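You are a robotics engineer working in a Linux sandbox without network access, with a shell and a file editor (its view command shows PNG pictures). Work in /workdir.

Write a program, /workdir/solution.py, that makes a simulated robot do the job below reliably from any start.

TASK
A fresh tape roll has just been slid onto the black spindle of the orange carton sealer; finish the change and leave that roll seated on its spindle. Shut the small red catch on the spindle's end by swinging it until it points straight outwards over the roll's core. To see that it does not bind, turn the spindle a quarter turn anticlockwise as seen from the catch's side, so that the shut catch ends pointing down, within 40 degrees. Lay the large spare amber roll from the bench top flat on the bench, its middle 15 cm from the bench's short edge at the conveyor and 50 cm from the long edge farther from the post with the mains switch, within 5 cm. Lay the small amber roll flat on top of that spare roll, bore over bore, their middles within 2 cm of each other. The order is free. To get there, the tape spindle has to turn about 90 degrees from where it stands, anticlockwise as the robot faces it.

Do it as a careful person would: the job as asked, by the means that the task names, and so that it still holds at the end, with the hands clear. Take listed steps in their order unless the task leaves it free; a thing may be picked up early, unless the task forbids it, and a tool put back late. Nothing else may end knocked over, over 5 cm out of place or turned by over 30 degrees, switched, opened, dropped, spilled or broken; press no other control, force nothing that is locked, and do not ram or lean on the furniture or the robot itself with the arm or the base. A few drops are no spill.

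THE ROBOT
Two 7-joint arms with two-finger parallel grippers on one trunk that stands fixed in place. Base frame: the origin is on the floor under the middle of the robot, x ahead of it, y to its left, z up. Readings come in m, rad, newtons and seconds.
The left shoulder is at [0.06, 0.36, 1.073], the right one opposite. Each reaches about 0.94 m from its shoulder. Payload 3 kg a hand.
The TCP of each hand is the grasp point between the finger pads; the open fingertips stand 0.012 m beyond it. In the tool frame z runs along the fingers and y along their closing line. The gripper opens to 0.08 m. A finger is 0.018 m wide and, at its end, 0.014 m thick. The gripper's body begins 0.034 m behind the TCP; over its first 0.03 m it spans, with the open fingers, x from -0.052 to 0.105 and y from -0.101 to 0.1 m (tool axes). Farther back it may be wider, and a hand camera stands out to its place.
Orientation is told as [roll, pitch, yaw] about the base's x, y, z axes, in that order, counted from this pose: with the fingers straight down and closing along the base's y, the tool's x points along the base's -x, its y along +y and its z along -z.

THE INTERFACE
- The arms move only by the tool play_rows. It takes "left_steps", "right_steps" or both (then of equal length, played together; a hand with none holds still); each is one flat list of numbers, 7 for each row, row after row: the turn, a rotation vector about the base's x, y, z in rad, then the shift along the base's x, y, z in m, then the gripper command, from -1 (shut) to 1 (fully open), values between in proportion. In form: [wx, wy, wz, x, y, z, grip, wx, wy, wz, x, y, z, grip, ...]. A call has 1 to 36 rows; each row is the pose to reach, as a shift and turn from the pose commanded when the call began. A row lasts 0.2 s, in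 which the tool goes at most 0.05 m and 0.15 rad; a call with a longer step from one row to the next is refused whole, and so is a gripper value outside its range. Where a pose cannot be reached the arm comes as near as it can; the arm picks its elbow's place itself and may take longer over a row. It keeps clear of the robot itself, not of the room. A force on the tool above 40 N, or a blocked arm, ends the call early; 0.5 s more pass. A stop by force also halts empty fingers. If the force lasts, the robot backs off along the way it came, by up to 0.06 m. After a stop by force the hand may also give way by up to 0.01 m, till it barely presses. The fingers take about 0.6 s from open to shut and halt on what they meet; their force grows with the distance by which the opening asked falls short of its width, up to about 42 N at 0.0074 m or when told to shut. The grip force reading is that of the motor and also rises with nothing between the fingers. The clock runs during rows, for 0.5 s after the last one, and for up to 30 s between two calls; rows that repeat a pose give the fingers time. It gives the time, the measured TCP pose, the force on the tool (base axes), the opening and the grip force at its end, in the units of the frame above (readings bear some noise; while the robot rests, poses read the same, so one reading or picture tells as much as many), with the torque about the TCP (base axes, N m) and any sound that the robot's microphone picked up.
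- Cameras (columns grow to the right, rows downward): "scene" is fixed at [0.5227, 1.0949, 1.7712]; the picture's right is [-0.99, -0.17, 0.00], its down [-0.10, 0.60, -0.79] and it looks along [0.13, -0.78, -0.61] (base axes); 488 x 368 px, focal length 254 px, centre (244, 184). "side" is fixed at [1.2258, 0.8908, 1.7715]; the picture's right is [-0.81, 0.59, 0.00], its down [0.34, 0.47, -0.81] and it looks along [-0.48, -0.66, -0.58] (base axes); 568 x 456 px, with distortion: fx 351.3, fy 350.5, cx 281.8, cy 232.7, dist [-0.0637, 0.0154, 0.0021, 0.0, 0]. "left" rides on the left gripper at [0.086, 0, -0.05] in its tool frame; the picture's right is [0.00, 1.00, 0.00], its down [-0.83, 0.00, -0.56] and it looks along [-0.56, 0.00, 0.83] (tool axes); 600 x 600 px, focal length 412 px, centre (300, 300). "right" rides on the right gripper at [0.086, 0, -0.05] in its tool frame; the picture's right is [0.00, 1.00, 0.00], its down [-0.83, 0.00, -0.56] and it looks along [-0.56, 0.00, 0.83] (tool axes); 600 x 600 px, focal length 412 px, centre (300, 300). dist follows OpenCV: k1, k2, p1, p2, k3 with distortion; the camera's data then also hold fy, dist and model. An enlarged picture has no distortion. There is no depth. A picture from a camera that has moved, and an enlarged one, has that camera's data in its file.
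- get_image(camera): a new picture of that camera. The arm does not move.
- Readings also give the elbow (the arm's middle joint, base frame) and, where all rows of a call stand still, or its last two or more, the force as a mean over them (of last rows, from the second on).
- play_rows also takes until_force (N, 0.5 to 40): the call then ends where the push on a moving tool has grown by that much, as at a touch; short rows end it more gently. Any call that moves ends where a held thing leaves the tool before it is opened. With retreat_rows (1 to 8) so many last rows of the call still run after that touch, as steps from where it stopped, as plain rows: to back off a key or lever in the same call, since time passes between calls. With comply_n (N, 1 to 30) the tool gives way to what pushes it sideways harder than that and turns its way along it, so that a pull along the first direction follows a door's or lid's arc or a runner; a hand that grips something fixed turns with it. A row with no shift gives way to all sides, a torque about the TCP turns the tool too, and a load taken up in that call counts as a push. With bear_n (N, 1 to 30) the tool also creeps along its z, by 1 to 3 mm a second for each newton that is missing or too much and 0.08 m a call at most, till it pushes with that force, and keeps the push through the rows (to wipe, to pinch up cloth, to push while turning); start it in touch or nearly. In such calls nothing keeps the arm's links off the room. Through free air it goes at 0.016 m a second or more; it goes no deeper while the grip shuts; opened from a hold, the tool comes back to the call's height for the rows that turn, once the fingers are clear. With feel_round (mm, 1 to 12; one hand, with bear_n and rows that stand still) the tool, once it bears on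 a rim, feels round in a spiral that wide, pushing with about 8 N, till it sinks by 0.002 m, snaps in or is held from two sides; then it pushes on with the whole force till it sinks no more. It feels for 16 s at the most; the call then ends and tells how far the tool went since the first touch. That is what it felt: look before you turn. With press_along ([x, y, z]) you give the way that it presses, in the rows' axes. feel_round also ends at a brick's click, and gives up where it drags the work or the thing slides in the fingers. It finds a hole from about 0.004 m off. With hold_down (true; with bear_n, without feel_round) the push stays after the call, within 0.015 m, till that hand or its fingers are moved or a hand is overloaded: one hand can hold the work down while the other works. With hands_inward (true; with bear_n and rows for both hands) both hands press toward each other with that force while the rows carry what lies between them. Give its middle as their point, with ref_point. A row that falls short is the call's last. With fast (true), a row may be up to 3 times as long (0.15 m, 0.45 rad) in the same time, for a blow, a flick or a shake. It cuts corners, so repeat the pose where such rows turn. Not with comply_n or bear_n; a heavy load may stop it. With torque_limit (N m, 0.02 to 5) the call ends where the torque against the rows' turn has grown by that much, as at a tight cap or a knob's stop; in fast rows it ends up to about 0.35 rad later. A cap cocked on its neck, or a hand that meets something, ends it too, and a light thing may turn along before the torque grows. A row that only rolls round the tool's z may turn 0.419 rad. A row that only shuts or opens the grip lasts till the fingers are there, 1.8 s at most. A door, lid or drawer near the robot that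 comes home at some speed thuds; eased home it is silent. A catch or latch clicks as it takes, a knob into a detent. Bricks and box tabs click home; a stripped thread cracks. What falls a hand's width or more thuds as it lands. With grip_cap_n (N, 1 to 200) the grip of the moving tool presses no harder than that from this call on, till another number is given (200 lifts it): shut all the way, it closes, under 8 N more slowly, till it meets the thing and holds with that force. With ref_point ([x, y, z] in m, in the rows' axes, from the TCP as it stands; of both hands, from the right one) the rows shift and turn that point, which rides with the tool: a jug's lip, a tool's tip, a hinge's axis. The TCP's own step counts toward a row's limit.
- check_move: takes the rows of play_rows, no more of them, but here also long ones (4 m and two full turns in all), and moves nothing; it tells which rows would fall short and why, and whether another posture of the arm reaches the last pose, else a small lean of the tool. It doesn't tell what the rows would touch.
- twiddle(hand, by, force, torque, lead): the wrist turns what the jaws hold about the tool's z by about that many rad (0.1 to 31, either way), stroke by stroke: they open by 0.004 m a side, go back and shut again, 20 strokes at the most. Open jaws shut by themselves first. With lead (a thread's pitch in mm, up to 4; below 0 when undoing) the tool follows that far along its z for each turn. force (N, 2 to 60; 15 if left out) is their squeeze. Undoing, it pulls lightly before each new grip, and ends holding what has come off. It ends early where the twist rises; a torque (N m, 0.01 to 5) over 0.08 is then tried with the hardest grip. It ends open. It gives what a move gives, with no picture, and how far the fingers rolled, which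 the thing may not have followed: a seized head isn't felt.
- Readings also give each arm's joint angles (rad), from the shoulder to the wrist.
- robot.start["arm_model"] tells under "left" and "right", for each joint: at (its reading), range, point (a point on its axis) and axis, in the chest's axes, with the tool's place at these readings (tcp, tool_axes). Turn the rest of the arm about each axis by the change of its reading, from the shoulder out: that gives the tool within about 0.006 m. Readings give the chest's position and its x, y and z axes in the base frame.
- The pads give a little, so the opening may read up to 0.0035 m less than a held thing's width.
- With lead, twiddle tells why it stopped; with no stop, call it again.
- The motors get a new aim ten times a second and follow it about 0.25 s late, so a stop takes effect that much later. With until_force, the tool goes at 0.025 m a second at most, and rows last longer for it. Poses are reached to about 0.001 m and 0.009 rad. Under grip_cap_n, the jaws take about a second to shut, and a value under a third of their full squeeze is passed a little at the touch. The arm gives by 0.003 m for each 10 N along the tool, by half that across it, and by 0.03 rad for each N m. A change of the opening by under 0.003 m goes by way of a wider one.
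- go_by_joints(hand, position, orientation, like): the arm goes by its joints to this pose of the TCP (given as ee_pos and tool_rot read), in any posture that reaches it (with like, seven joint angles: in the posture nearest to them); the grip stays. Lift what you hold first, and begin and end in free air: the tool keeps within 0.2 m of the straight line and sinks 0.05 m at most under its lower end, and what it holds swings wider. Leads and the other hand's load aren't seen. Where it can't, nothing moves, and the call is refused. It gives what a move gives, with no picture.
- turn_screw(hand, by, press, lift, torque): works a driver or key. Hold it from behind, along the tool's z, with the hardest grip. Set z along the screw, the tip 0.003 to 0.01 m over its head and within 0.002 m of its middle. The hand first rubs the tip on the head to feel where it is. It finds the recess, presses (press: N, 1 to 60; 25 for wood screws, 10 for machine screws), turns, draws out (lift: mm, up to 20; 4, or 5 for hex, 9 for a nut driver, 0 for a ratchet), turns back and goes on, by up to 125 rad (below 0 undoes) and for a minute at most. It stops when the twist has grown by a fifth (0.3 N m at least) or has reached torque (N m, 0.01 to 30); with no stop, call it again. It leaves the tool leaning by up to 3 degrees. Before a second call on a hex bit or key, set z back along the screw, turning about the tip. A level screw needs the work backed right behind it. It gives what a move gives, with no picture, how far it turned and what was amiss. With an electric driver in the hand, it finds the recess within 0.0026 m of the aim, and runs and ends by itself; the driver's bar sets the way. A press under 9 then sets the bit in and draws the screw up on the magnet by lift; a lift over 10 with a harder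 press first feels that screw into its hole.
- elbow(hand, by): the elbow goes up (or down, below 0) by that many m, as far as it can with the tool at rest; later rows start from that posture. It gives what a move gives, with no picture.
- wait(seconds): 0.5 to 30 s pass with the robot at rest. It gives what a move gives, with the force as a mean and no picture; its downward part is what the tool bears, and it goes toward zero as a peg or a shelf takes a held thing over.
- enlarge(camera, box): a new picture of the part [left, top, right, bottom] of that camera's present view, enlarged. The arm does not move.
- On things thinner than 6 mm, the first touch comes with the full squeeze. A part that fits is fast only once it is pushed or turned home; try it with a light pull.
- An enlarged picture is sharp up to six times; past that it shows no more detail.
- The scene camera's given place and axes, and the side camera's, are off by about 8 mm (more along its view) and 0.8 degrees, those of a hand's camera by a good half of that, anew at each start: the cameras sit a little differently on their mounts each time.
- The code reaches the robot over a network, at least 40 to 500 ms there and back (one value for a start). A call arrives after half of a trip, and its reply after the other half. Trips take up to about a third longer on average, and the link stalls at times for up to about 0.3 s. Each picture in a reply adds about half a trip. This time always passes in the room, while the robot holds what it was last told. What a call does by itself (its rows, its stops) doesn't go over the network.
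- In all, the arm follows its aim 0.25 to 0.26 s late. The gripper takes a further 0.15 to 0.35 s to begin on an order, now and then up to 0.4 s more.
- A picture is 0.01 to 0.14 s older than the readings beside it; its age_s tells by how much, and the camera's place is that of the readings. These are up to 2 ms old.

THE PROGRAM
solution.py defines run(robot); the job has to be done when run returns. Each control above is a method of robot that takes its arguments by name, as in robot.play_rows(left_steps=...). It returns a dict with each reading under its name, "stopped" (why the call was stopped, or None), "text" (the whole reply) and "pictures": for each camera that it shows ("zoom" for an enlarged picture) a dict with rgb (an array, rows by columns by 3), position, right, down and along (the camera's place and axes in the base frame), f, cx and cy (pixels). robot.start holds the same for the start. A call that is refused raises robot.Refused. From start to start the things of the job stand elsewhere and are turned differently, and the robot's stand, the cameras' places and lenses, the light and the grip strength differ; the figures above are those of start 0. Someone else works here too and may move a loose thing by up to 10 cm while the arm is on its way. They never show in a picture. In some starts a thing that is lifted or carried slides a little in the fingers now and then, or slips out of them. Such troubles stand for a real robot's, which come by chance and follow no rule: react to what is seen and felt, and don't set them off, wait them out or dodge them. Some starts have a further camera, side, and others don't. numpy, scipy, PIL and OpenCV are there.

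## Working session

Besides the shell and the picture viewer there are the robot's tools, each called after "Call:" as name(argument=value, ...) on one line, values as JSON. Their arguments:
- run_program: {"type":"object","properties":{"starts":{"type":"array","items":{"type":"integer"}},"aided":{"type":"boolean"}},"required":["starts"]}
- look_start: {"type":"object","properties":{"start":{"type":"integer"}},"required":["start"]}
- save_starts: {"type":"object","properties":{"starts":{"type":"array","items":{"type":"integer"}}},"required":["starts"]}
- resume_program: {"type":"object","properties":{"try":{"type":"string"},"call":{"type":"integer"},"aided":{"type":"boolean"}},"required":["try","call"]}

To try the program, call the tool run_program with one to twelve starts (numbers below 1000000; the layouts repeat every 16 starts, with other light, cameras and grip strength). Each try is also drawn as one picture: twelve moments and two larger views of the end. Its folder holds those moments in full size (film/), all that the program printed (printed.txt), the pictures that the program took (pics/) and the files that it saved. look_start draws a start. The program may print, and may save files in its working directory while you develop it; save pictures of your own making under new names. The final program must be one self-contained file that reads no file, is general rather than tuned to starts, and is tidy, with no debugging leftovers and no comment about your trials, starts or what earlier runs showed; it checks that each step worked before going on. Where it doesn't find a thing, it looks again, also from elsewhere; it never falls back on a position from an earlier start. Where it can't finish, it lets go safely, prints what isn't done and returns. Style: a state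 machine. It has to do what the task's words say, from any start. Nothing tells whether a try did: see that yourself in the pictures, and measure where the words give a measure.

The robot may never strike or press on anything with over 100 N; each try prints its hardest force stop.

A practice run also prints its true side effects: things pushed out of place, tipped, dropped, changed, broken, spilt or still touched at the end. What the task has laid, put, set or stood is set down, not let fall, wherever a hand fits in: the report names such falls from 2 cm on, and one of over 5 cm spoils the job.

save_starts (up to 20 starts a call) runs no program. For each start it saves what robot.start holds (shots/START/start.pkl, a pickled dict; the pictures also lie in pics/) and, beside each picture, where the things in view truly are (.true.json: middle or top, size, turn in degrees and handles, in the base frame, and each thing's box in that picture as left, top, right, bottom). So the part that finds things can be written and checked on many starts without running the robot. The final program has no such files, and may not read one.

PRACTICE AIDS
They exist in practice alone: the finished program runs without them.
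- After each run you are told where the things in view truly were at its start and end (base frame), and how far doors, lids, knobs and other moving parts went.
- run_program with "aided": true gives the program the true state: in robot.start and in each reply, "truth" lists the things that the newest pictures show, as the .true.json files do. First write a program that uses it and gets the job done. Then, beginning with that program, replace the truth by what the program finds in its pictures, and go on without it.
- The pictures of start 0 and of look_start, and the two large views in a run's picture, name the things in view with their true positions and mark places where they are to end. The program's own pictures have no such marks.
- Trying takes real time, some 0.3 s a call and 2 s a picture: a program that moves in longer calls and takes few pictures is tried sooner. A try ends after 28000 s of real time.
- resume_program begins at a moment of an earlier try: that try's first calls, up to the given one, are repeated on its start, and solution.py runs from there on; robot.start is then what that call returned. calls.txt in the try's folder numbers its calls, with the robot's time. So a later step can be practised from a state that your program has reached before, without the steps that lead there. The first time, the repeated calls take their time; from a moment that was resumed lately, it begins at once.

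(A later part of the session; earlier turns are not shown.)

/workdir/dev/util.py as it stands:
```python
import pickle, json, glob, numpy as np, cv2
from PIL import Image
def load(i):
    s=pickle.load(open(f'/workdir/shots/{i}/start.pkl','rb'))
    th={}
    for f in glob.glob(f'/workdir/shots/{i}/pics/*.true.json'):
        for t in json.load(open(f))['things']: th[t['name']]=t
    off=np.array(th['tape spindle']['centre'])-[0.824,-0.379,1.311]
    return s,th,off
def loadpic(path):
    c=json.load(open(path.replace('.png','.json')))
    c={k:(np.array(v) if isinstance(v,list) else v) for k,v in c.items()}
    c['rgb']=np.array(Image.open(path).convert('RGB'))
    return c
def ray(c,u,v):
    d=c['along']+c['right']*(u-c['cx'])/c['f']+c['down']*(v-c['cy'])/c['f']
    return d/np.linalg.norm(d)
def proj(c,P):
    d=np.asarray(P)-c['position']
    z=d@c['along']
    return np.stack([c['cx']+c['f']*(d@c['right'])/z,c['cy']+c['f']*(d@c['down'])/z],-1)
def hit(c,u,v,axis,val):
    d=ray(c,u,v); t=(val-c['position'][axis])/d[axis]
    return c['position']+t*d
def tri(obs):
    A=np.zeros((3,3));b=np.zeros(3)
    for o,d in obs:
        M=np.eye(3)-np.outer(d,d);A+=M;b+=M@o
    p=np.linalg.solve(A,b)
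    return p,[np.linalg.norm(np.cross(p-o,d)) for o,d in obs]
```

```bash
cd /workdir; ls runs | tail -30; ls dev; wc -l dev/part*.py; cat dev/part2.py
```

```text
017_start110
017_start111
018_start0
018_start11
018_start12
018_start13
018_start3
018_start4
018_start5
018_start7
019_start0
019_start11
019_start13
019_start15
019_start4
019_start5
020_start10968
020_start12089
020_start13210
020_start14331
020_start2000
020_start3121
020_start4242
020_start5363
020_start6484
020_start7605
020_start8726
020_start9847
021_start2000
021_start6484
bak017
base.py
build.sh
c1.py
c2.py
debug.py
g1.py
good_017.py
inject.py
kin.py
m1.py
mont.py
p1.py
p2.py
p3.py
p4.py
part1.py
part1b.py
part2.py
part3.py
show.sh
states.sh
t1.py
t2.py
t3.py
t4.py
t5.py
t6.py
t7.py
t8.py
tail_collect.py
util.py
v020.py
  411 dev/part1.py
   77 dev/part1b.py
  277 dev/part2.py
  320 dev/part3.py
 1085 total


# -------------------------------------------------------------------------------------- arms

class Setback(Exception):
    """A step did not work out."""


class Arm:
    """An arm with its gripper and its camera."""

    ROW_SHIFT = 0.025
    ROW_TURN = 0.1
    GUARDED_ROW_SHIFT = 0.005
    ROWS_PER_CALL = 28
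    WRIST_BEHIND_TCP = 0.207
    WRIST_ASIDE = 0.088
    EASY_STRETCH = 0.695
    GIVE_PER_NEWTON = 0.00015

    def __init__(self, robot, side):
        self.robot, self.side = robot, side
        model = robot.start["arm_model"][side]
        self.shoulder = np.add(robot.start["chest position"], model["point"][0])
        self.wrist_range = model["range"][6]
        self.wrist_sense = np.sign(np.dot(model["axis"][6], model["tool_axes"][2]))
        self.mount = np.zeros(6)
        self._read(robot.start)
        self.opening = min(self.gap, FULL_GAP)

    def _read(self, reply):
        self.position = np.array(reply[f"{self.side}_ee_pos"])
        angles = reply[f"{self.side}_tool_rot"]
        self.axes = Rotation.from_euler("xyz", angles).as_matrix() @ FINGERS_DOWN
        self.force = np.array(reply[f"{self.side}_ft_force"])
        self.gap = reply[f"{self.side}_finger_gap"]
        self.wrist = reply[f"{self.side}_joint angles"][6]
        return not reply["stopped"]

    def _play(self, poses, **options):
        steps = []
        for position, axes in poses:
            steps += [*Rotation.from_matrix(axes @ self.axes.T).as_rotvec(),
                      *(position - self.position), 2 * self.opening / FULL_GAP - 1]
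        steps = {f"{self.side}_steps": [float(value) for value in steps]}
        return self._read(self.robot.play_rows(**steps, **options))

    def follow(self, path, length, angle, guard=None):
        """Follow path(share) -> (position, axes); False if a push of guard newtons ends it."""
        options = {"until_force": guard} if guard else {}
        shift = self.GUARDED_ROW_SHIFT if guard else self.ROW_SHIFT
        rows = int(max(length / shift, abs(angle) / self.ROW_TURN)) + 1
        shares = np.arange(1, rows + 1) / rows
        for part in np.array_split(shares, (rows - 1) // self.ROWS_PER_CALL + 1):
            poses = [path(share) for share in part]
            if not self._play(poses + poses[-1:], **options):
                return False
            position, axes = poses[-1]
            if (norm(position - self.position) > 0.012
                    or Rotation.from_matrix(axes @ self.axes.T).magnitude() > 0.045):
                raise Setback(f"the {self.side} arm does not reach its aim")
        return True

    def move(self, position, axes=None, guard=None):
        """Go straight to a pose, rolling the way that the wrist's range allows."""
        start, start_axes = self.position, self.axes
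        axes = start_axes if axes is None else axes
        change = Rotation.from_matrix(start_axes.T @ axes).as_quat()
        roll = wrap(2 * np.arctan2(change[2], change[3]))
        roll = min((roll, roll - np.copysign(2 * np.pi, roll)), key=lambda option: abs(
            self.wrist + self.wrist_sense * option - np.mean(self.wrist_range)))
        lean = Rotation.from_matrix(axes @ (start_axes @ turn(roll * UP)).T).as_rotvec()

        def path(share):
            return (start + share * (position - start),
                    turn(share * lean) @ start_axes @ turn(share * roll * UP))

        return self.follow(path, norm(position - start), abs(roll) + norm(lean), guard)

    def go(self, position, axes=None, guard=None):
        """Move along a way that ought to be free."""
        if not self.move(position, axes, guard):
            raise Setback(f"the {self.side} hand was stopped on its way")

    def swing(self, centre, rotation, guard):
        """Turn the hand about a point; False if a push of guard newtons ends it."""
        arm, axes = self.position - centre, self.axes

        def path(share):
            return centre + turn(share * rotation) @ arm, turn(share * rotation) @ axes

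        return self.follow(path, norm(np.cross(rotation, arm)), norm(rotation), guard)

    def change_posture(self, position, axes, joints):
        orientation = Rotation.from_matrix(axes @ FINGERS_DOWN).as_euler("xyz")
        if not self._read(self.robot.go_by_joints(
                hand=self.side, position=[float(value) for value in position],
                orientation=[float(value) for value in orientation], like=joints)):
            raise Setback(f"the {self.side} arm was stopped on its way")

    def set_fingers(self, opening):
        self.opening = opening
        self._play([(self.position, self.axes)] * 4)

    def shut_fingers(self, openings):
        """Close in steps, for a soft first touch, then give way to any push on the hand."""
        for opening in openings:
            self.set_fingers(opening)
        self.move(self.position + self.GIVE_PER_NEWTON * self.force)

    def stretch(self, position, axes):
        """How far the wrist is from the shoulder when the hand has this pose."""
        span = (position - self.shoulder) @ axes
        return np.hypot(span[2] - self.WRIST_BEHIND_TCP, norm(span[:2]) - self.WRIST_ASIDE)

    def look(self):
        picture = self.robot.get_image(camera=self.side)["pictures"][self.side]
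        return View(picture, self.gap, self.mount)

    def look_at(self, target, axes, distance):
        """Look at a point from this distance, or from as near there as the arm easily gets."""
        position = target - axes @ (CAMERA_PLACE + distance * CAMERA_AXES[:, 2])
        while self.stretch(position, axes) > self.EASY_STRETCH:
            position += 0.01 * unit(self.shoulder - position)
        self.go(position, axes)
        return self.look()

    def measure(self, face, viewpoints, least_agreement):
        """Look at a large roll from each (target, axes, distance) to learn the camera's mount
        and the exact place of the roll's face."""
        views = [self.look_at(*viewpoint) for viewpoint in viewpoints]
        faces = [find_large_face(view, face.normal, [face.centre], 0.04) for view in views]
        sightings = [(view, face) for view, face in zip(views, faces) if face]
        if len(sightings) < len(views) - 1:
            raise Setback("the roll is not seen well")
        mount, face, quality = calibrate(sightings)
        if quality < least_agreement:
            raise Setback("the views of the roll disagree")
        self.mount = mount
        return face


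class StateMachine:
    """Each state is a method that gives the next state, or None when the job is done.

    A setback leads to the state recover; too many of them, or too many steps, end the job.
    """

    MOST_SETBACKS = 10
    MOST_STEPS = 120

    def __init__(self, arm):
        self.arm = arm

    def run(self):
        """True if the job was done."""
        troubles = (Setback, ValueError, self.arm.robot.Refused)
        state, setbacks = self.begin, 0
        for _ in range(self.MOST_STEPS):
            try:
                state = state()
            except troubles as setback:
                print(f"{state.__name__}: {setback}")
                state, setbacks = self.recover, setbacks + 1
            if state is None:
                return True
            if setbacks > self.MOST_SETBACKS:
                break
        try:
            self.let_go()
        except troubles as setback:
            print(f"let_go: {setback}")
        return False


# ------------------------------------------------------------------------ the job at the sealer

class SpindleJob(StateMachine):
    """Shut the catch, then turn the spindle until the catch points down."""

    FACING_AHEAD = np.array([[0.0, 0.0, 1.0], [0.0, 1.0, 0.0], [-1.0, 0.0, 0.0]])
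    POSTURE = [1.05, -0.85, -0.94, 2.31, -2.5, 0.42, 1.86]
    LOOKOUTS = np.array([(0.5, -0.02, 0.24), (0.46, -0.12, 0.29), (0.46, 0.08, 0.29),
                         (0.46, -0.02, 0.39)])
    MIDDLE_ROLL = 150 * DEG
    OPENING = 0.022
    CLOSING = (0.012, 0.0085, 0.005, 0.0015)

    def __init__(self, arm):
        super().__init__(arm)
        self.face = self.spindle = None
        self.at_catch = False

    def hand_axes(self, roll, lean=0.0):
        """Pointing at the spindle, rolled anticlockwise from having the camera underneath."""
        inward = -self.face.normal
        across = unit(np.cross(UP, inward))
        facing = np.column_stack([np.cross(across, inward), across, inward])
        return facing @ turn(-roll * UP) @ turn(lean * LEFT)

    def begin(self):
        """Point the hand at the sealer."""
        self.arm.change_posture(self.arm.shoulder + self.LOOKOUTS[0],
                                self.FACING_AHEAD @ turn(0.02 * LEFT), self.POSTURE)
        return self.find_roll

    def find_roll(self):
        for lookout in self.LOOKOUTS:
            self.arm.go(self.arm.shoulder + lookout, self.FACING_AHEAD)
            planes = self.arm.position + np.outer(np.arange(0.1, 0.5, 0.03), AHEAD)
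            self.face = find_large_face(self.arm.look(), -AHEAD, planes, 0.25)
            if self.face:
                return self.measure_roll
        raise Setback("no roll is in sight on the sealer")

    def measure_roll(self):
        self.face = self.arm.measure(self.face, [
            (self.face.centre, self.hand_axes(roll * DEG, lean * DEG), distance)
            for roll, lean, distance in ((10, 30, 0.27), (90, 0, 0.3), (130, 30, 0.22),
                                         (200, 0, 0.25), (260, 28, 0.28))], 0.5)
        return self.inspect

    def inspect(self):
        """See whether the roll is seated and how the catch stands, and choose what to do."""
        views = [self.arm.look_at(self.face.centre, self.hand_axes(roll * DEG, 8 * DEG), 0.2)
                 for roll in (230, 140)]
        for view in views:
            face = find_large_face(view, self.face.normal, [self.face.centre], 0.04)
            if not face or norm(face.centre - self.face.centre) > 0.008:
                raise Setback("the roll is not where it was on the spindle")
        self.spindle = find_catch(views, self.face)
        if not self.spindle:
            raise Setback("the catch is not seen well")
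        if self.spindle.opening > 6 * DEG:
            return self.shut_catch
        if abs(self.spindle.turn_left) > 10 * DEG:
            return self.turn_spindle
        return None

    def shut_catch(self):
        self.work_catch(self.spindle.pivot, self.spindle.opening + 1 * DEG)
        return self.inspect

    def turn_spindle(self):
        self.work_catch(self.spindle.end, self.spindle.turn_left)
        return self.inspect

    def work_catch(self, centre, angle):
        """Take the catch by its fin, turn it anticlockwise about a point and let it go."""
        arm, normal = self.arm, self.spindle.normal
        pointing = self.spindle.angle - self.spindle.opening
        off_middle = wrap(2 * (pointing + (angle + np.pi) / 2 - self.MIDDLE_ROLL)) / 2
        axes = self.hand_axes(self.MIDDLE_ROLL + off_middle - angle / 2)
        hold = self.spindle.pivot + [FIN_MIDDLE, 0, FIN_GRIP_HEIGHT] @ self.spindle.catch_axes
        arm.opening = self.OPENING
        arm.go(hold + 0.05 * normal, axes)
        self.at_catch = True
        if not arm.move(hold, axes, guard=5):
            if (arm.position - hold) @ normal > 0.007:
                raise Setback("the fingers met something before they reached the catch")
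            arm.go(arm.position + 0.002 * normal)
        arm.shut_fingers(self.CLOSING)
        if not 0.0015 < arm.gap < 0.01:
            raise Setback("the fingers missed the catch")
        arm.swing(centre, angle * normal, guard=18)
        self.let_go()

    def let_go(self):
        if self.at_catch:
            self.arm.set_fingers(self.OPENING)
            self.arm.go(self.arm.position - 0.06 * self.arm.axes[:, 2])
            self.at_catch = False
        self.arm.opening = FULL_GAP

    def recover(self):
        self.let_go()
        return self.find_roll if self.arm.axes[:, 2] @ AHEAD > 0.7 else self.begin
```

```bash
cd /workdir; cat dev/part3.py
```

```text
# ------------------------------------------------------------------------- the job on the bench

def face_frame(normal, inward):
    side = unit(np.cross(inward, normal))
    return np.column_stack([side, np.cross(normal, side), normal])


def wall_hold(roll, lean=25 * DEG):
    """A roll's upper face in the tool frame when the fingers hold its wall, one in the bore."""
    normal = np.array([np.sin(lean), 0.0, -np.cos(lean)])
    return Face(roll, (roll.radius + BORE_RADIUS) / 2 * LEFT + GRIP_DEPTH * normal, normal)


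def hand_pose(face, side, hold):
    """The pose of a hand that has this hold on the face, at the side that this angle names."""
    axes = face_frame(face.normal, -heading(side)) @ face_frame(hold.normal, LEFT).T
    return face.centre - axes @ hold.centre, axes


def viewing_axes(side, lean):
    return hand_pose(Face(LARGE, UP, UP), side, wall_hold(LARGE, lean))[1]


def crowding(room, wanted):
    """A cost that grows quickly as the room falls short of what is wanted."""
    return (np.maximum(wanted - room, 0) / 0.005) ** 2


def apart(points, others):
    return norm((points - others)[..., :2])


def level_grid(middle, span, step):
    ticks = np.arange(-span, span + step / 2, step)
    return middle + np.array([(x, y, 0) for x in ticks for y in ticks])


class RollJob(StateMachine):
    """Lay the large spare roll at its place on the bench and the small roll on top of it."""

    LOOKOUTS = np.array([(0.42, 0.2, 0.23), (0.47, 0.1, 0.3), (0.37, 0.3, 0.3)])
    EASY_SIDE = 135 * DEG
    ABOVE_ALL = 0.22
    ABOVE_ROLL = 0.045
    LIFT = 0.02

    def __init__(self, arm):
        super().__init__(arm)
        self.bench = None
        self.faces = {}
        self.roll = self.side = self.hold = None
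        self.way, self.target, self.stops = [], None, 0
        self.tried_sides = []

    def lookouts(self):
        """Views of the whole work area, from one place after another."""
        for lookout in self.LOOKOUTS:
            self.arm.go(self.arm.shoulder + lookout, FINGERS_DOWN @ turn(-0.05 * LEFT))
            yield self.arm.look()

    def begin(self):
        """Find the large roll, at whatever height the bench has."""
        for view in self.lookouts():
            planes = view.origin + np.outer(np.arange(0.4, 0.8, 0.03), -UP) + 0.3 * AHEAD
            face = find_large_face(view, UP, planes, 0.45)
            if face:
                self.faces[LARGE] = face
                return self.measure_roll
        raise Setback("the large roll is not in sight")

    def measure_roll(self):
        face = self.faces[LARGE]
        self.faces[LARGE] = self.arm.measure(face, [
            (face.centre + aside * LEFT, viewing_axes(side * DEG, lean * DEG), distance)
            for side, lean, distance, aside in ((300, 0, 0.36, 0.05), (250, 10, 0.45, 0.1),
                                                (200, 0, 0.36, 0.05), (115, 10, 0.3, 0.0),
                                                (135, 25, 0.38, 0.08))], 0.8)._replace(normal=UP)
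        return self.measure_bench

    def measure_bench(self):
        for view in self.lookouts():
            self.bench = self.locate(view) and find_bench(view, list(self.faces.values()))
            if self.bench:
                return self.choose_move
        raise Setback("the rolls and the bench's edges are not seen well")

    def locate(self, view):
        """Note where both rolls lie; False if the view doesn't show that."""
        large = find_spare_roll(view, self.faces[LARGE].centre, 0.4)
        small = large and (find_small_roll(view, large) or find_leaning_roll(view, large))
        if small:
            self.faces = {LARGE: large, SMALL: small}
        return bool(small)

    def inspect(self):
        """Look where the rolls lie now."""
        large, small = self.faces[LARGE].centre, self.faces[SMALL].centre
        axes = viewing_axes(self.EASY_SIDE, 25 * DEG)
        for target, distance in (((large + small) / 2, 0.34 + apart(large, small) / 2),
                                 (large, 0.55)):
            if self.locate(self.arm.look_at(target, axes, distance)):
                return self.choose_move
        if any(self.locate(view) for view in self.lookouts()):
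            return self.choose_move
        raise Setback("the two rolls are not both seen")

    def choose_move(self):
        """Choose which roll goes where next; the small one is put aside if it is in the way."""
        large, small = self.faces[LARGE], self.faces[SMALL]
        goal = self.bench.goal
        stacked = small.centre[2] > large.centre[2] + ROLL_WIDTH / 4
        if apart(large.centre, goal) < 0.025:
            if stacked and apart(small.centre, large.centre) < 0.008:
                return None
            self.roll, self.target = SMALL, large.centre + ROLL_WIDTH * UP
        elif not stacked and self.way_round(large, goal, small):
            self.roll, self.target = LARGE, goal
        else:
            self.roll, self.target = SMALL, self.parking_place()
        self.way = self.plan_way(stacked)
        self.side = self.best_side()
        return self.approach

    def other_face(self):
        return self.faces[SMALL if self.roll is LARGE else LARGE]

    def way_round(self, face, end, other):
        """Two legs to the end that keep off the edges, the clutter and the other roll, or None."""
        start, radius = face.centre, face.roll.radius
        corners = level_grid((start + end) / 2, 0.2, 0.02)
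        shares = np.linspace(0, 1, 25)[:, None, None]
        ways = np.vstack([start + shares * (corners - start), corners + shares * (end - corners)])
        room = apart(ways, other.centre) - other.roll.radius - radius
        cost = (1 + crowding(room, 0.03) + crowding(self.bench.from_edges(ways) - radius, 0.025)
                + crowding(self.bench.from_clutter(ways), 0.17) / 10)
        best = (cost[1:] * norm(np.diff(ways, axis=0))).sum(axis=0).argmin()
        if room[:, best].min() < min(0.015, room[0, best] - 0.002):
            return None
        return [corners[best], end]

    def parking_place(self):
        """A free place for the small roll, out of the large roll's way."""
        places = level_grid(self.bench.goal, 0.4, 0.02)
        lane = np.linspace(self.faces[LARGE].centre, self.bench.goal, 20)[:, None]
        axes = viewing_axes(self.EASY_SIDE, 25 * DEG)
        stretch = np.array([self.arm.stretch(place, axes) for place in places])
        cost = (apart(places, self.faces[SMALL].centre) + crowding(-stretch, -Arm.EASY_STRETCH)
                + crowding(apart(places, lane).min(axis=0) - LARGE.radius - SMALL.radius, 0.05)
                + crowding(self.bench.from_edges(places) - SMALL.radius, 0.05)
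                + crowding(self.bench.from_clutter(places), 0.17))
        return places[cost.argmin()]

    def plan_way(self, stacked):
        """The points that the roll's face is carried through, each a little above its support."""
        face, other = self.faces[self.roll], self.other_face()
        on_top = np.append(self.target[:2], other.centre[2] + ROLL_WIDTH)
        if stacked:
            way = [on_top]
        elif self.target[2] < other.centre[2] + ROLL_WIDTH / 2:
            way = self.way_round(face, self.target, other) or [on_top]
        else:
            beside = LARGE.radius + SMALL.radius + 0.025
            way = [on_top]
            if apart(face.centre, other.centre) > beside + 0.02:
                way.insert(0, other.centre + beside * unit(face.centre - other.centre))
        return [point + self.LIFT * UP for point in way]

    def best_side(self):
        """The side from which to take the roll: in reach, with the hand upright, with room for
        finger and hand, and away from sides that have just been tried in vain."""
        face, other, hold = self.faces[self.roll], self.other_face(), wall_hold(self.roll)
        bearing = np.arctan2(*(face.centre - self.arm.shoulder)[1::-1])

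        def cost(side):
            position, axes = hand_pose(face, side, hold)
            finger = position - (self.roll.opening / 2 + 0.007) * axes[:, 1]
            hand = position + HAND_OUTLINE @ axes.T
            beside_other = face.centre[2] < other.centre[2] + ROLL_WIDTH / 2
            return (abs(side - self.EASY_SIDE) + 5 * axes[2, 2]
                    + sum(abs(side - tried) < 20 * DEG for tried in self.tried_sides)
                    + crowding(-self.arm.stretch(position, axes), -Arm.EASY_STRETCH)
                    + crowding(self.bench.from_edges(finger), 0.025)
                    + crowding(apart(finger, other.centre) - other.roll.radius, 0.03) * beside_other
                    + crowding(self.bench.from_clutter(hand).min(), 0.05) / 4
                    + crowding(self.bench.from_short_edge(hand).min(), 0.0)
                    + crowding(hand[:, 2].min() - self.bench.goal[2], 0.03))

        return min(bearing + np.arange(80, 361, 5) * DEG, key=cost)

    def see_roll(self, tolerance):
        """Check that the chosen roll still lies where it was, and note its exact place."""
        known = self.faces[self.roll]
        parts = ["rim" if self.roll is LARGE else "core"]
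        face, quality = fit_face(self.arm.look(), known, 2, parts)
        if quality < 0.65 or norm(face.centre - known.centre) > tolerance:
            raise Setback(f"the {self.roll.name} is not where it was")
        self.faces[self.roll] = face

    def grip_pose(self, height=0.0):
        position, axes = hand_pose(self.faces[self.roll], self.side, wall_hold(self.roll))
        return position + height * self.faces[self.roll].normal, axes

    def approach(self):
        """Come down over the roll, looking again on the way in case it has been moved."""
        self.arm.opening = self.roll.opening
        self.tried_sides.append(self.side)
        for height, guard in ((self.ABOVE_ALL, None), (self.ABOVE_ROLL, 8)):
            self.arm.go(*self.grip_pose(height), guard)
            self.see_roll(0.012)
        return self.grip

    def grip(self):
        """Lower one finger into the bore and the other outside, and close them on the wall."""
        self.arm.go(*self.grip_pose(0.032), guard=5)
        self.arm.go(*self.grip_pose(), guard=5)
        self.see_roll(0.006)
        wall = self.roll.radius - BORE_RADIUS
        self.arm.shut_fingers((wall + 0.005, wall, 0.0))
        self.hold, self.stops = wall_hold(self.roll), 0
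        return self.carry

    def held_face(self):
        return Face(self.roll, self.arm.position + self.arm.axes @ self.hold.centre,
                    self.arm.axes @ self.hold.normal)

    def see_hold(self):
        """See how the roll sits in the fingers now; gives the view and the roll's face."""
        arm = self.arm
        if abs(arm.gap - (self.roll.radius - BORE_RADIUS)) > 0.007:
            raise Setback(f"the {self.roll.name} is not in the fingers")
        view = arm.look()
        freedoms = 5 if self.roll is LARGE else 4  # Only the heavy roll can sag between the pads.
        hold, quality = fit_face(view.of_held_thing(arm.position, arm.axes), self.hold, freedoms)
        if quality < 0.45 or hold.centre @ hold.normal < GRIP_DEPTH / 4:
            raise Setback(f"the {self.roll.name} has shifted in the fingers")
        self.hold = hold
        return view, self.held_face()

    def carry(self):
        """One step of the way: level the roll at the next point's height, or travel there."""
        view, face = self.see_hold()
        if not self.way:
            return self.set_down if self.over_target(view, face) else self.carry
        point, start_side = self.way[0], self.side
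        travel = abs(point[2] - face.centre[2]) < 0.006 and face.normal[2] > np.cos(5 * DEG)
        shift = (point - face.centre) * (1 if travel else UP)
        swing = (self.EASY_SIDE - start_side) * travel

        def path(share):
            normal = unit(face.normal + share * (UP - face.normal))
            return hand_pose(Face(self.roll, face.centre + share * shift, normal),
                             start_side + share * swing, self.hold)

        arrived = self.arm.follow(path, norm(shift) + abs(swing) * norm(self.hold.centre),
                                  abs(swing) + norm(UP - face.normal), 10 if travel else 25)
        self.side += wrap(np.arctan2(*-self.arm.axes[1::-1, 1]) - self.side)
        self.stops += not arrived
        if self.stops > 3:
            raise Setback(f"the {self.roll.name} keeps meeting something")
        if arrived and travel:
            self.way.pop(0)
        return self.carry

    def over_target(self, view, face):
        """Whether the roll hangs over where it is to lie; if not, the way leads on to there."""
        if self.target[2] > self.faces[LARGE].centre[2] + ROLL_WIDTH / 2:
            large = find_spare_roll(view, self.faces[LARGE].centre, 0.12)
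            if not large:
                raise Setback("the large roll is not under the small one")
            self.faces[LARGE], self.target = large, large.centre + ROLL_WIDTH * UP
        if apart(face.centre, self.target) > 0.004 or face.normal[2] < np.cos(5 * DEG):
            self.way = [np.append(self.target[:2], self.target[2] + self.LIFT)]
        return not self.way

    def set_down(self):
        self.let_go()
        self.tried_sides = []
        return self.inspect

    def let_go(self):
        """Set down what is held where it lies firm, open the fingers and rise clear."""
        arm = self.arm
        if self.hold and arm.gap > 0.004:
            to_large = self.faces[LARGE].centre - self.held_face().centre
            if (self.roll is SMALL and to_large[2] < -ROLL_WIDTH
                    and 0.02 < norm(to_large[:2]) < LARGE.radius + SMALL.radius):
                arm.move(arm.position + to_large * [1, 1, 0], guard=10)
            weight = max(-arm.force[2], 0)
            if not arm.move(arm.position - 0.1 * UP, guard=float(4 + 0.3 * weight)):
                arm.move(arm.position - (0.0005 + 0.0003 * max(-arm.force[2], 0)) * UP)
            arm.set_fingers(self.roll.opening)
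        if self.hold:
            place = np.append(self.held_face().centre[:2], self.bench.goal[2])
            self.faces[self.roll], self.hold = Face(self.roll, place, UP), None
        if self.bench:
            rise = self.bench.goal[2] + self.ABOVE_ALL - 0.02 - arm.position[2]
            if rise > 0.06:
                arm.go(arm.position + 0.05 * UP, guard=15)
                arm.go(arm.position + (rise - 0.05) * UP)
        arm.opening = FULL_GAP

    def recover(self):
        self.let_go()
        return self.inspect if self.bench else self.begin


def run(robot):
    left, right = Arm(robot, "left"), Arm(robot, "right")
    try:
        for arm, outward in ((right, -0.02), (left, 0.09)):
            arm.go(arm.position + (arm.shoulder[1] + outward - arm.position[1]) * LEFT)
    except (Setback, robot.Refused) as setback:
        print(f"Nothing is done, as the hands do not get clear of the post: {setback}")
        return
    if not SpindleJob(right).run():
        print("Not done: shutting the catch and turning the spindle until the catch points down.")
    if not RollJob(left).run():
        print("Not done: laying the large spare roll at its place with the small roll on top.")
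```

```bash
cd /workdir; cat dev/debug.py; head -c 1500 runs/021_start2000/printed.txt; echo; wc runs/021_start*/log.txt; grep -n left runs/021_start2000/log.txt | cut -c1-230 | head -70
```

```text
# ---- development wrapper
_run = run
def run(robot):
    import pickle, traceback
    np.set_printoptions(precision=4, suppress=True, linewidth=220)
    log = open('log.txt', 'w')
    def say(*a):
        print(*a, file=log); log.flush()
    T = {}
    gi = robot.get_image
    class Proxy:
        def __getattr__(s, n): return getattr(robot, n)
        def get_image(s, **k):
            r = gi(**k)
            T.update({t['name']: t for t in r.get('truth', [])})
            if k['camera'] == 'left':
                say('      pic', [(t['name'][:5], t['centre'], t['tilt']) for t in r.get('truth', []) if t['name'] in ('spare machine tape roll', 'hand tape roll')])
            return r
        def play_rows(s, **k):
            r = robot.play_rows(**k); h = 'left' if 'left_steps' in k else 'right'
            heard = [l for l in r['text'].split('\n') if l.startswith('heard')]
            say('      %s %.1f' % (h[0], r['time_s']), len(k[h + '_steps']) // 7, {a: b for a, b in k.items() if 'steps' not in a}, r[h + '_ee_pos'], 'F', r[h + '_ft_force'], 'M', r[h + '_moment'], 'gap', r[h + '_finger_gap'], 'q', r[h + '_joint angles'], (r['stopped'] or '')[:110], heard or '')
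            open('replies.txt', 'a').write(r['text'] + '\n=====\n')
            return r
    def wrapstate(cls, name):
        f = getattr(cls, name)
        def g(self):
            say(name)
            try:
                return f(self)
            except Setback as e:
                say('   SETBACK', e); raise
            finally:
                if cls is RollJob:
                    say('   =', [(r.name[:5], (v.centre - 0.024 * v.normal).round(4).tolist(), round(float(np.degrees(np.arccos(min(1, v.normal[2])))), 1)) for r, v in {**self.faces, **({self.roll: self.held_face()} if self.hold else {})}.items()], 'side', self.side and round(self.side / DEG), 'hold', self.hold and ((self.hold.centre - wall_hold(self.roll).centre) * 1000).round(1), [w.round(3).tolist() for w in self.way] if name == 'choose_move' else '')
                elif name == 'inspect' and self.spindle:
                    say('   =', self.face.centre, self.spindle.angle / DEG, self.spindle.opening / DEG)
        g.__name__ = name
        setattr(cls, name, g)
    for n in 'begin measure_roll measure_bench inspect choose_move approach grip carry set_down recover'.split(): wrapstate(RollJob, n)
    for n in 'begin find_roll measure_roll inspect shut_catch turn_spindle recover'.split(): wrapstate(SpindleJob, n)
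    if SKIP_SPINDLE: SpindleJob.run = lambda self: True
    _run(Proxy())
carry: the left arm does not reach its aim
recover: the left arm does not reach its aim
recover: the left arm does not reach its aim
recover: the left arm does not reach its aim
recover: the left arm does not reach its aim
recover: the left arm does not reach its aim
recover: the left arm does not reach its aim
recover: the left arm does not reach its aim
recover: the left arm does not reach its aim
recover: the left arm does not reach its aim
recover: the left arm does not reach its aim
let_go: the left arm does not reach its aim
Not done: laying the large spare roll at its place with the small roll on top.

  141  2341 15008 runs/021_start2000/log.txt
  406  5554 37100 runs/021_start6484/log.txt
  547  7895 52108 total
96:   SETBACK the left arm does not reach its aim
99:      l 181.9 21 {'until_force': 7.66} [0.7213, 0.5071, 0.7539] F [0.2, -0.4, -13.1] M [0.61, 0.66, 0.01] gap 0.0683 q [0.164, 1.196, -0.628, 1.133, -2.539, -0.574, 0.363] stopped in row 6 (left hand): the force on the tool cha
103:   SETBACK the left arm does not reach its aim
107:   SETBACK the left arm does not reach its aim
111:   SETBACK the left arm does not reach its aim
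115:   SETBACK the left arm does not reach its aim
119:   SETBACK the left arm does not reach its aim
123:   SETBACK the left arm does not reach its aim
127:   SETBACK the left arm does not reach its aim
131:   SETBACK the left arm does not reach its aim
135:   SETBACK the left arm does not reach its aim
139:   SETBACK the left arm does not reach its aim
```

```bash
cd /workdir; cat dev/kin.py; python3 -c "
import pickle
s=pickle.load(open('shots/0/start.pkl','rb'))
m=s['arm_model']['left']
for k,v in m.items(): print(k,v)
"
```

```text
from util import *
from scipy.spatial.transform import Rotation as Rot
from scipy.optimize import least_squares
s0=load(0)[0]
CH=np.array([0,0,1.073])
def fk(hand,q,pts=False):
    m=s0['arm_model'][hand]
    R=np.eye(3);t=np.zeros(3);P=[]
    for a,p,ax,qq in zip(m['at'],m['point'],m['axis'],q):
        ax=np.array(ax)/np.linalg.norm(ax);p=np.array(p)
        P.append(R@p+t+CH)
        Rj=Rot.from_rotvec(ax*(qq-a)).as_matrix()
        t=t+R@(p-Rj@p);R=R@Rj
    pos=R@np.array(m['tcp'])+t+CH
    A=R@np.array(m['tool_axes']).T
    return (pos,A,np.array(P)) if pts else (pos,A)
R0=np.diag([-1.,1,-1])
def ik(hand,pos,A,q0):
    m=s0['arm_model'][hand];lo,hi=np.array(m['range']).T
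    def f(q):
        p,B=fk(hand,q)
        return np.r_[p-pos,0.3*Rot.from_matrix(B@A.T).as_rotvec(),1e-3*(q-q0)]
    r=least_squares(f,np.clip(q0,lo+1e-3,hi-1e-3),bounds=(lo,hi))
    return r.x,np.linalg.norm(r.fun[:6])
if __name__=='__main__':
    np.set_printoptions(precision=3,suppress=True,linewidth=200)
    q0=np.array([0,1.0,0,1.0,0,1.0,0])
    # wrist distance for grips: azimuth a of grip point from near side, tilt about closing axis
    sh=np.array([.06,.36,1.073])
    for name,rad,z in [('large',.0715,.745),('small',.0465,.793)]:
      for goal in [(0.88,0.47),(0.93,0.47),(0.93,0.42)]:
        print(name,goal)
        for a in [0,30,45,60,90]:
            row=[]
            for tilt in [0,10,20,30,45]:
                out=np.array([-np.cos(np.radians(a)),np.sin(np.radians(a))*-1,0])
                pos=np.r_[goal,z]+rad*out
                tang=np.cross([0,0,1],out); 
                if tang[0]<0: tang=-tang
                zt=np.cos(np.radians(tilt))*np.array([0,0,-1])+np.sin(np.radians(tilt))*tang
                w=pos-0.207*zt
                v=w-sh; al=v@zt; pr=np.sqrt(v@v-al*al)-0.088
                row.append(np.hypot(al,pr))
            print('  ',a,np.array(row))
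    print(fk('left',s0['left_joint angles'],True))
at [0.09948, -0.2981, 0.16214, 1.41058, 0.05288, 2.02493, 0.27803]
range [[-2.86234, 2.86234], [-1.72788, 1.72788], [-2.86234, 2.86234], [0.10472, 3.03687], [-2.86234, 2.86234], [-0.57596, 3.12414], [-3.64774, 2.07694]]
point [[0.06, 0.36, 0.0], [0.06, 0.36, 0.0], [-0.0324, 0.3692, 0.3021], [0.0438, 0.3482, 0.326], [0.3397, 0.2593, 0.5685], [0.3397, 0.2593, 0.5685], [0.4243, 0.2352, 0.4615]]
axis [[0.0, 0.0, -1.0], [0.0993, 0.9951, 0.0], [0.2923, -0.0292, -0.9559], [0.2516, 0.9667, 0.0474], [-0.8642, 0.2464, -0.4387], [0.2742, 0.9617, 0.0], [0.0, 0.0, 1.0]]
slides [False, False, False, False, False, False, False]
tcp [0.4243, 0.2352, 0.3615]
tool_axes [[-1.0, -0.0003, 0.0], [-0.0003, 1.0, 0.0], [0.0, 0.0, -1.0]]
```

```bash
cd /workdir; sed -n 45,110p runs/021_start2000/log.txt | sed -E 's/ M \[[^]]*\]//' | cut -c1-200 | grep -v pic
```

```text
   = [ 0.7978 -0.3797  1.3084] 271.896248605649 5.165501260914598
begin
      l 109.7 9 {} [0.4806, 0.5587, 1.3028] F [0.6, -0.2, 0.1] gap 0.0801 q [-0.07, -0.302, -0.307, 1.792, -0.073, 1.592, -0.374]  
   = [('large', [0.6325, 0.4234, 0.741], 0.5)] side None hold None 
measure_roll
      l 115.9 15 {} [0.5318, 0.4154, 1.0128] F [0.1, -0.8, 0.1] gap 0.0801 q [-0.04, -0.141, -0.077, 2.391, -0.017, 0.894, 0.424]  
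      l 119.2 12 {} [0.5292, 0.5596, 1.1121] F [-0.2, -0.5, -0.8] gap 0.0801 q [-0.11, -0.068, -0.246, 2.016, -0.127, 1.323, -0.667]  
      l 122.6 12 {} [0.5935, 0.5818, 1.0122] F [1.4, -0.4, -0.4] gap 0.0801 q [-0.157, 0.154, -0.244, 2.035, 0.038, 0.958, -1.642]  
      l 127.1 18 {} [0.6747, 0.4431, 0.9755] F [0.6, -0.3, 0.5] gap 0.0801 q [-0.119, 0.251, -0.009, 2.042, -0.073, 0.691, -2.779]  
      l 129.7 8 {} [0.636, 0.5061, 1.0572] F [-0.6, 0.1, -0.7] gap 0.0801 q [-0.098, 0.007, -0.124, 2.217, -0.422, 0.581, -2.264]  
   = [('large', [0.6357, 0.4236, 0.74], 0.0)] side None hold None 
measure_bench
      l 137.3 29 {} [0.4795, 0.5598, 1.3024] F [1.0, -0.5, -0.7] gap 0.0801 q [-0.323, -0.284, -0.108, 1.791, -0.007, 1.597, -0.424]  
   = [('large', [0.6363, 0.4236, 0.74], 0.0), ('small', [0.6674, 0.6315, 0.74], 0.0)] side None hold None 
choose_move
   = [('large', [0.6363, 0.4236, 0.74], 0.0), ('small', [0.6674, 0.6315, 0.74], 0.0)] side 136 hold None [[0.638, 0.445, 0.784], [0.88, 0.466, 0.784]]
approach
      l 145.1 29 {} [0.5855, 0.4726, 0.973] F [-1.4, 0.6, 1.0] gap 0.0801 q [-0.066, 0.007, -0.147, 2.442, -0.639, 0.398, -1.99]  
      l 149.9 19 {'until_force': 8} [0.585, 0.4729, 0.8826] F [-0.7, -0.3, 0.1] gap 0.0801 q [-0.044, 0.23, -0.218, 2.414, -0.932, 0.215, -1.693]  
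      l 154.4 19 {'until_force': 8} [0.5844, 0.4721, 0.7959] F [0.0, -0.2, -0.2] gap 0.0801 q [0.099, 0.503, -0.398, 2.288, -1.3, 0.052, -1.264]  
   = [('large', [0.6364, 0.4234, 0.74], 0.0), ('small', [0.6674, 0.6315, 0.74], 0.0)] side 136 hold None 
grip
      l 156.1 4 {'until_force': 5} [0.5862, 0.4719, 0.7835] F [0.3, -0.5, -0.7] gap 0.0801 q [0.108, 0.543, -0.405, 2.262, -1.314, 0.044, -1.236]  
      l 158.4 8 {'until_force': 5} [0.5848, 0.4718, 0.7514] F [-0.3, -0.2, 0.6] gap 0.0801 q [0.225, 0.679, -0.531, 2.183, -1.466, -0.058, -0.997]  
      l 160.4 4 {} [0.5847, 0.472, 0.7514] F [0.7, 0.5, 0.1] gap 0.0718 q [0.225, 0.679, -0.531, 2.183, -1.466, -0.058, -0.998]  
      l 162.5 4 {} [0.5841, 0.4714, 0.7512] F [-1.4, 1.3, 0.4] gap 0.0684 q [0.234, 0.684, -0.545, 2.18, -1.484, -0.072, -0.977]  
      l 164.3 4 {} [0.584, 0.4714, 0.7513] F [0.2, -0.1, 0.0] gap 0.0684 q [0.234, 0.684, -0.545, 2.18, -1.485, -0.073, -0.977]  
      l 165.4 2 {} [0.5841, 0.4714, 0.7513] F [-4.4, 1.3, 0.0] gap 0.0681 q [0.236, 0.686, -0.546, 2.178, -1.491, -0.077, -0.972]  
   = [('large', [0.6353, 0.4224, 0.7406], 0.3), ('small', [0.6674, 0.6315, 0.74], 0.0)] side 136 hold [0. 0. 0.] 
carry
      l 168.5 6 {'until_force': 25} [0.584, 0.4716, 0.7723] F [0.4, -0.2, -12.8] gap 0.0683 q [0.131, 0.583, -0.44, 2.248, -1.332, -0.01, -1.196]  
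   = [('large', [0.6377, 0.4227, 0.7603], 0.5), ('small', [0.6674, 0.6315, 0.74], 0.0)] side 136 hold [0.5 2.1 2.3] 
carry
      l 171.9 6 {'until_force': 10} [0.5853, 0.4956, 0.772] F [0.3, 0.8, -12.2] gap 0.0683 q [0.162, 0.682, -0.536, 2.035, -2.082, -0.168, -0.415]  
   = [('large', [0.6392, 0.4457, 0.7595], 0.5), ('small', [0.6674, 0.6315, 0.74], 0.0)] side 135 hold [-0.9  3.   7.2] 
carry
      l 178.4 26 {'until_force': 10} [0.7089, 0.505, 0.7734] F [-0.3, -0.8, -13.5] gap 0.0683 q [0.258, 1.155, -0.78, 1.281, -2.286, -0.6, 0.148]  
      l 180.0 25 {'until_force': 10} [0.7228, 0.5073, 0.7736] F [0.7, -0.3, -12.2] gap 0.0683 q [0.124, 1.15, -0.543, 1.112, -2.697, -0.595, 0.457]  
   SETBACK the left arm does not reach its aim
   = [('large', [0.7767, 0.4568, 0.7603], 0.1), ('small', [0.6674, 0.6315, 0.74], 0.0)] side 135 hold [-1.5  3.6  7.9] 
recover
      l 181.9 21 {'until_force': 7.66} [0.7213, 0.5071, 0.7539] F [0.2, -0.4, -13.1] gap 0.0683 q [0.164, 1.196, -0.628, 1.133, -2.539, -0.574, 0.363] stopped in row 6 (left hand): the force on the to
      l 183.0 2 {} [0.7215, 0.5068, 0.7537] F [1.3, 0.3, -2.7] gap 0.0683 q [0.168, 1.199, -0.634, 1.129, -2.539, -0.576, 0.363]  
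      l 186.9 4 {} [0.7173, 0.5079, 0.7525] F [-0.8, -0.4, 0.3] gap 0.08 q [0.161, 1.171, -0.613, 1.18, -2.532, -0.541, 0.332]  
      l 189.6 12 {'until_force': 15} [0.7213, 0.508, 0.7908] F [-0.1, 0.1, -0.6] gap 0.08 q [0.086, 1.079, -0.44, 1.15, -2.861, -0.571, 0.543]  
   SETBACK the left arm does not reach its aim
   = [('large', [0.7708, 0.4571, 0.74], 0.0), ('small', [0.6674, 0.6315, 0.74], 0.0)] side 135 hold None 
recover
      l 191.1 12 {'until_force': 15} [0.7201, 0.508, 0.804] F [-0.5, -0.3, -0.3] gap 0.08 q [0.091, 1.042, -0.443, 1.183, -2.859, -0.567, 0.531]  
   SETBACK the left arm does not reach its aim
   = [('large', [0.7708, 0.4571, 0.74], 0.0), ('small', [0.6674, 0.6315, 0.74], 0.0)] side 135 hold None 
recover
      l 192.1 12 {'until_force': 15} [0.7201, 0.508, 0.8099] F [-0.3, 0.1, 0.0] gap 0.08 q [0.093, 1.031, -0.447, 1.187, -2.857, -0.574, 0.529]  
```

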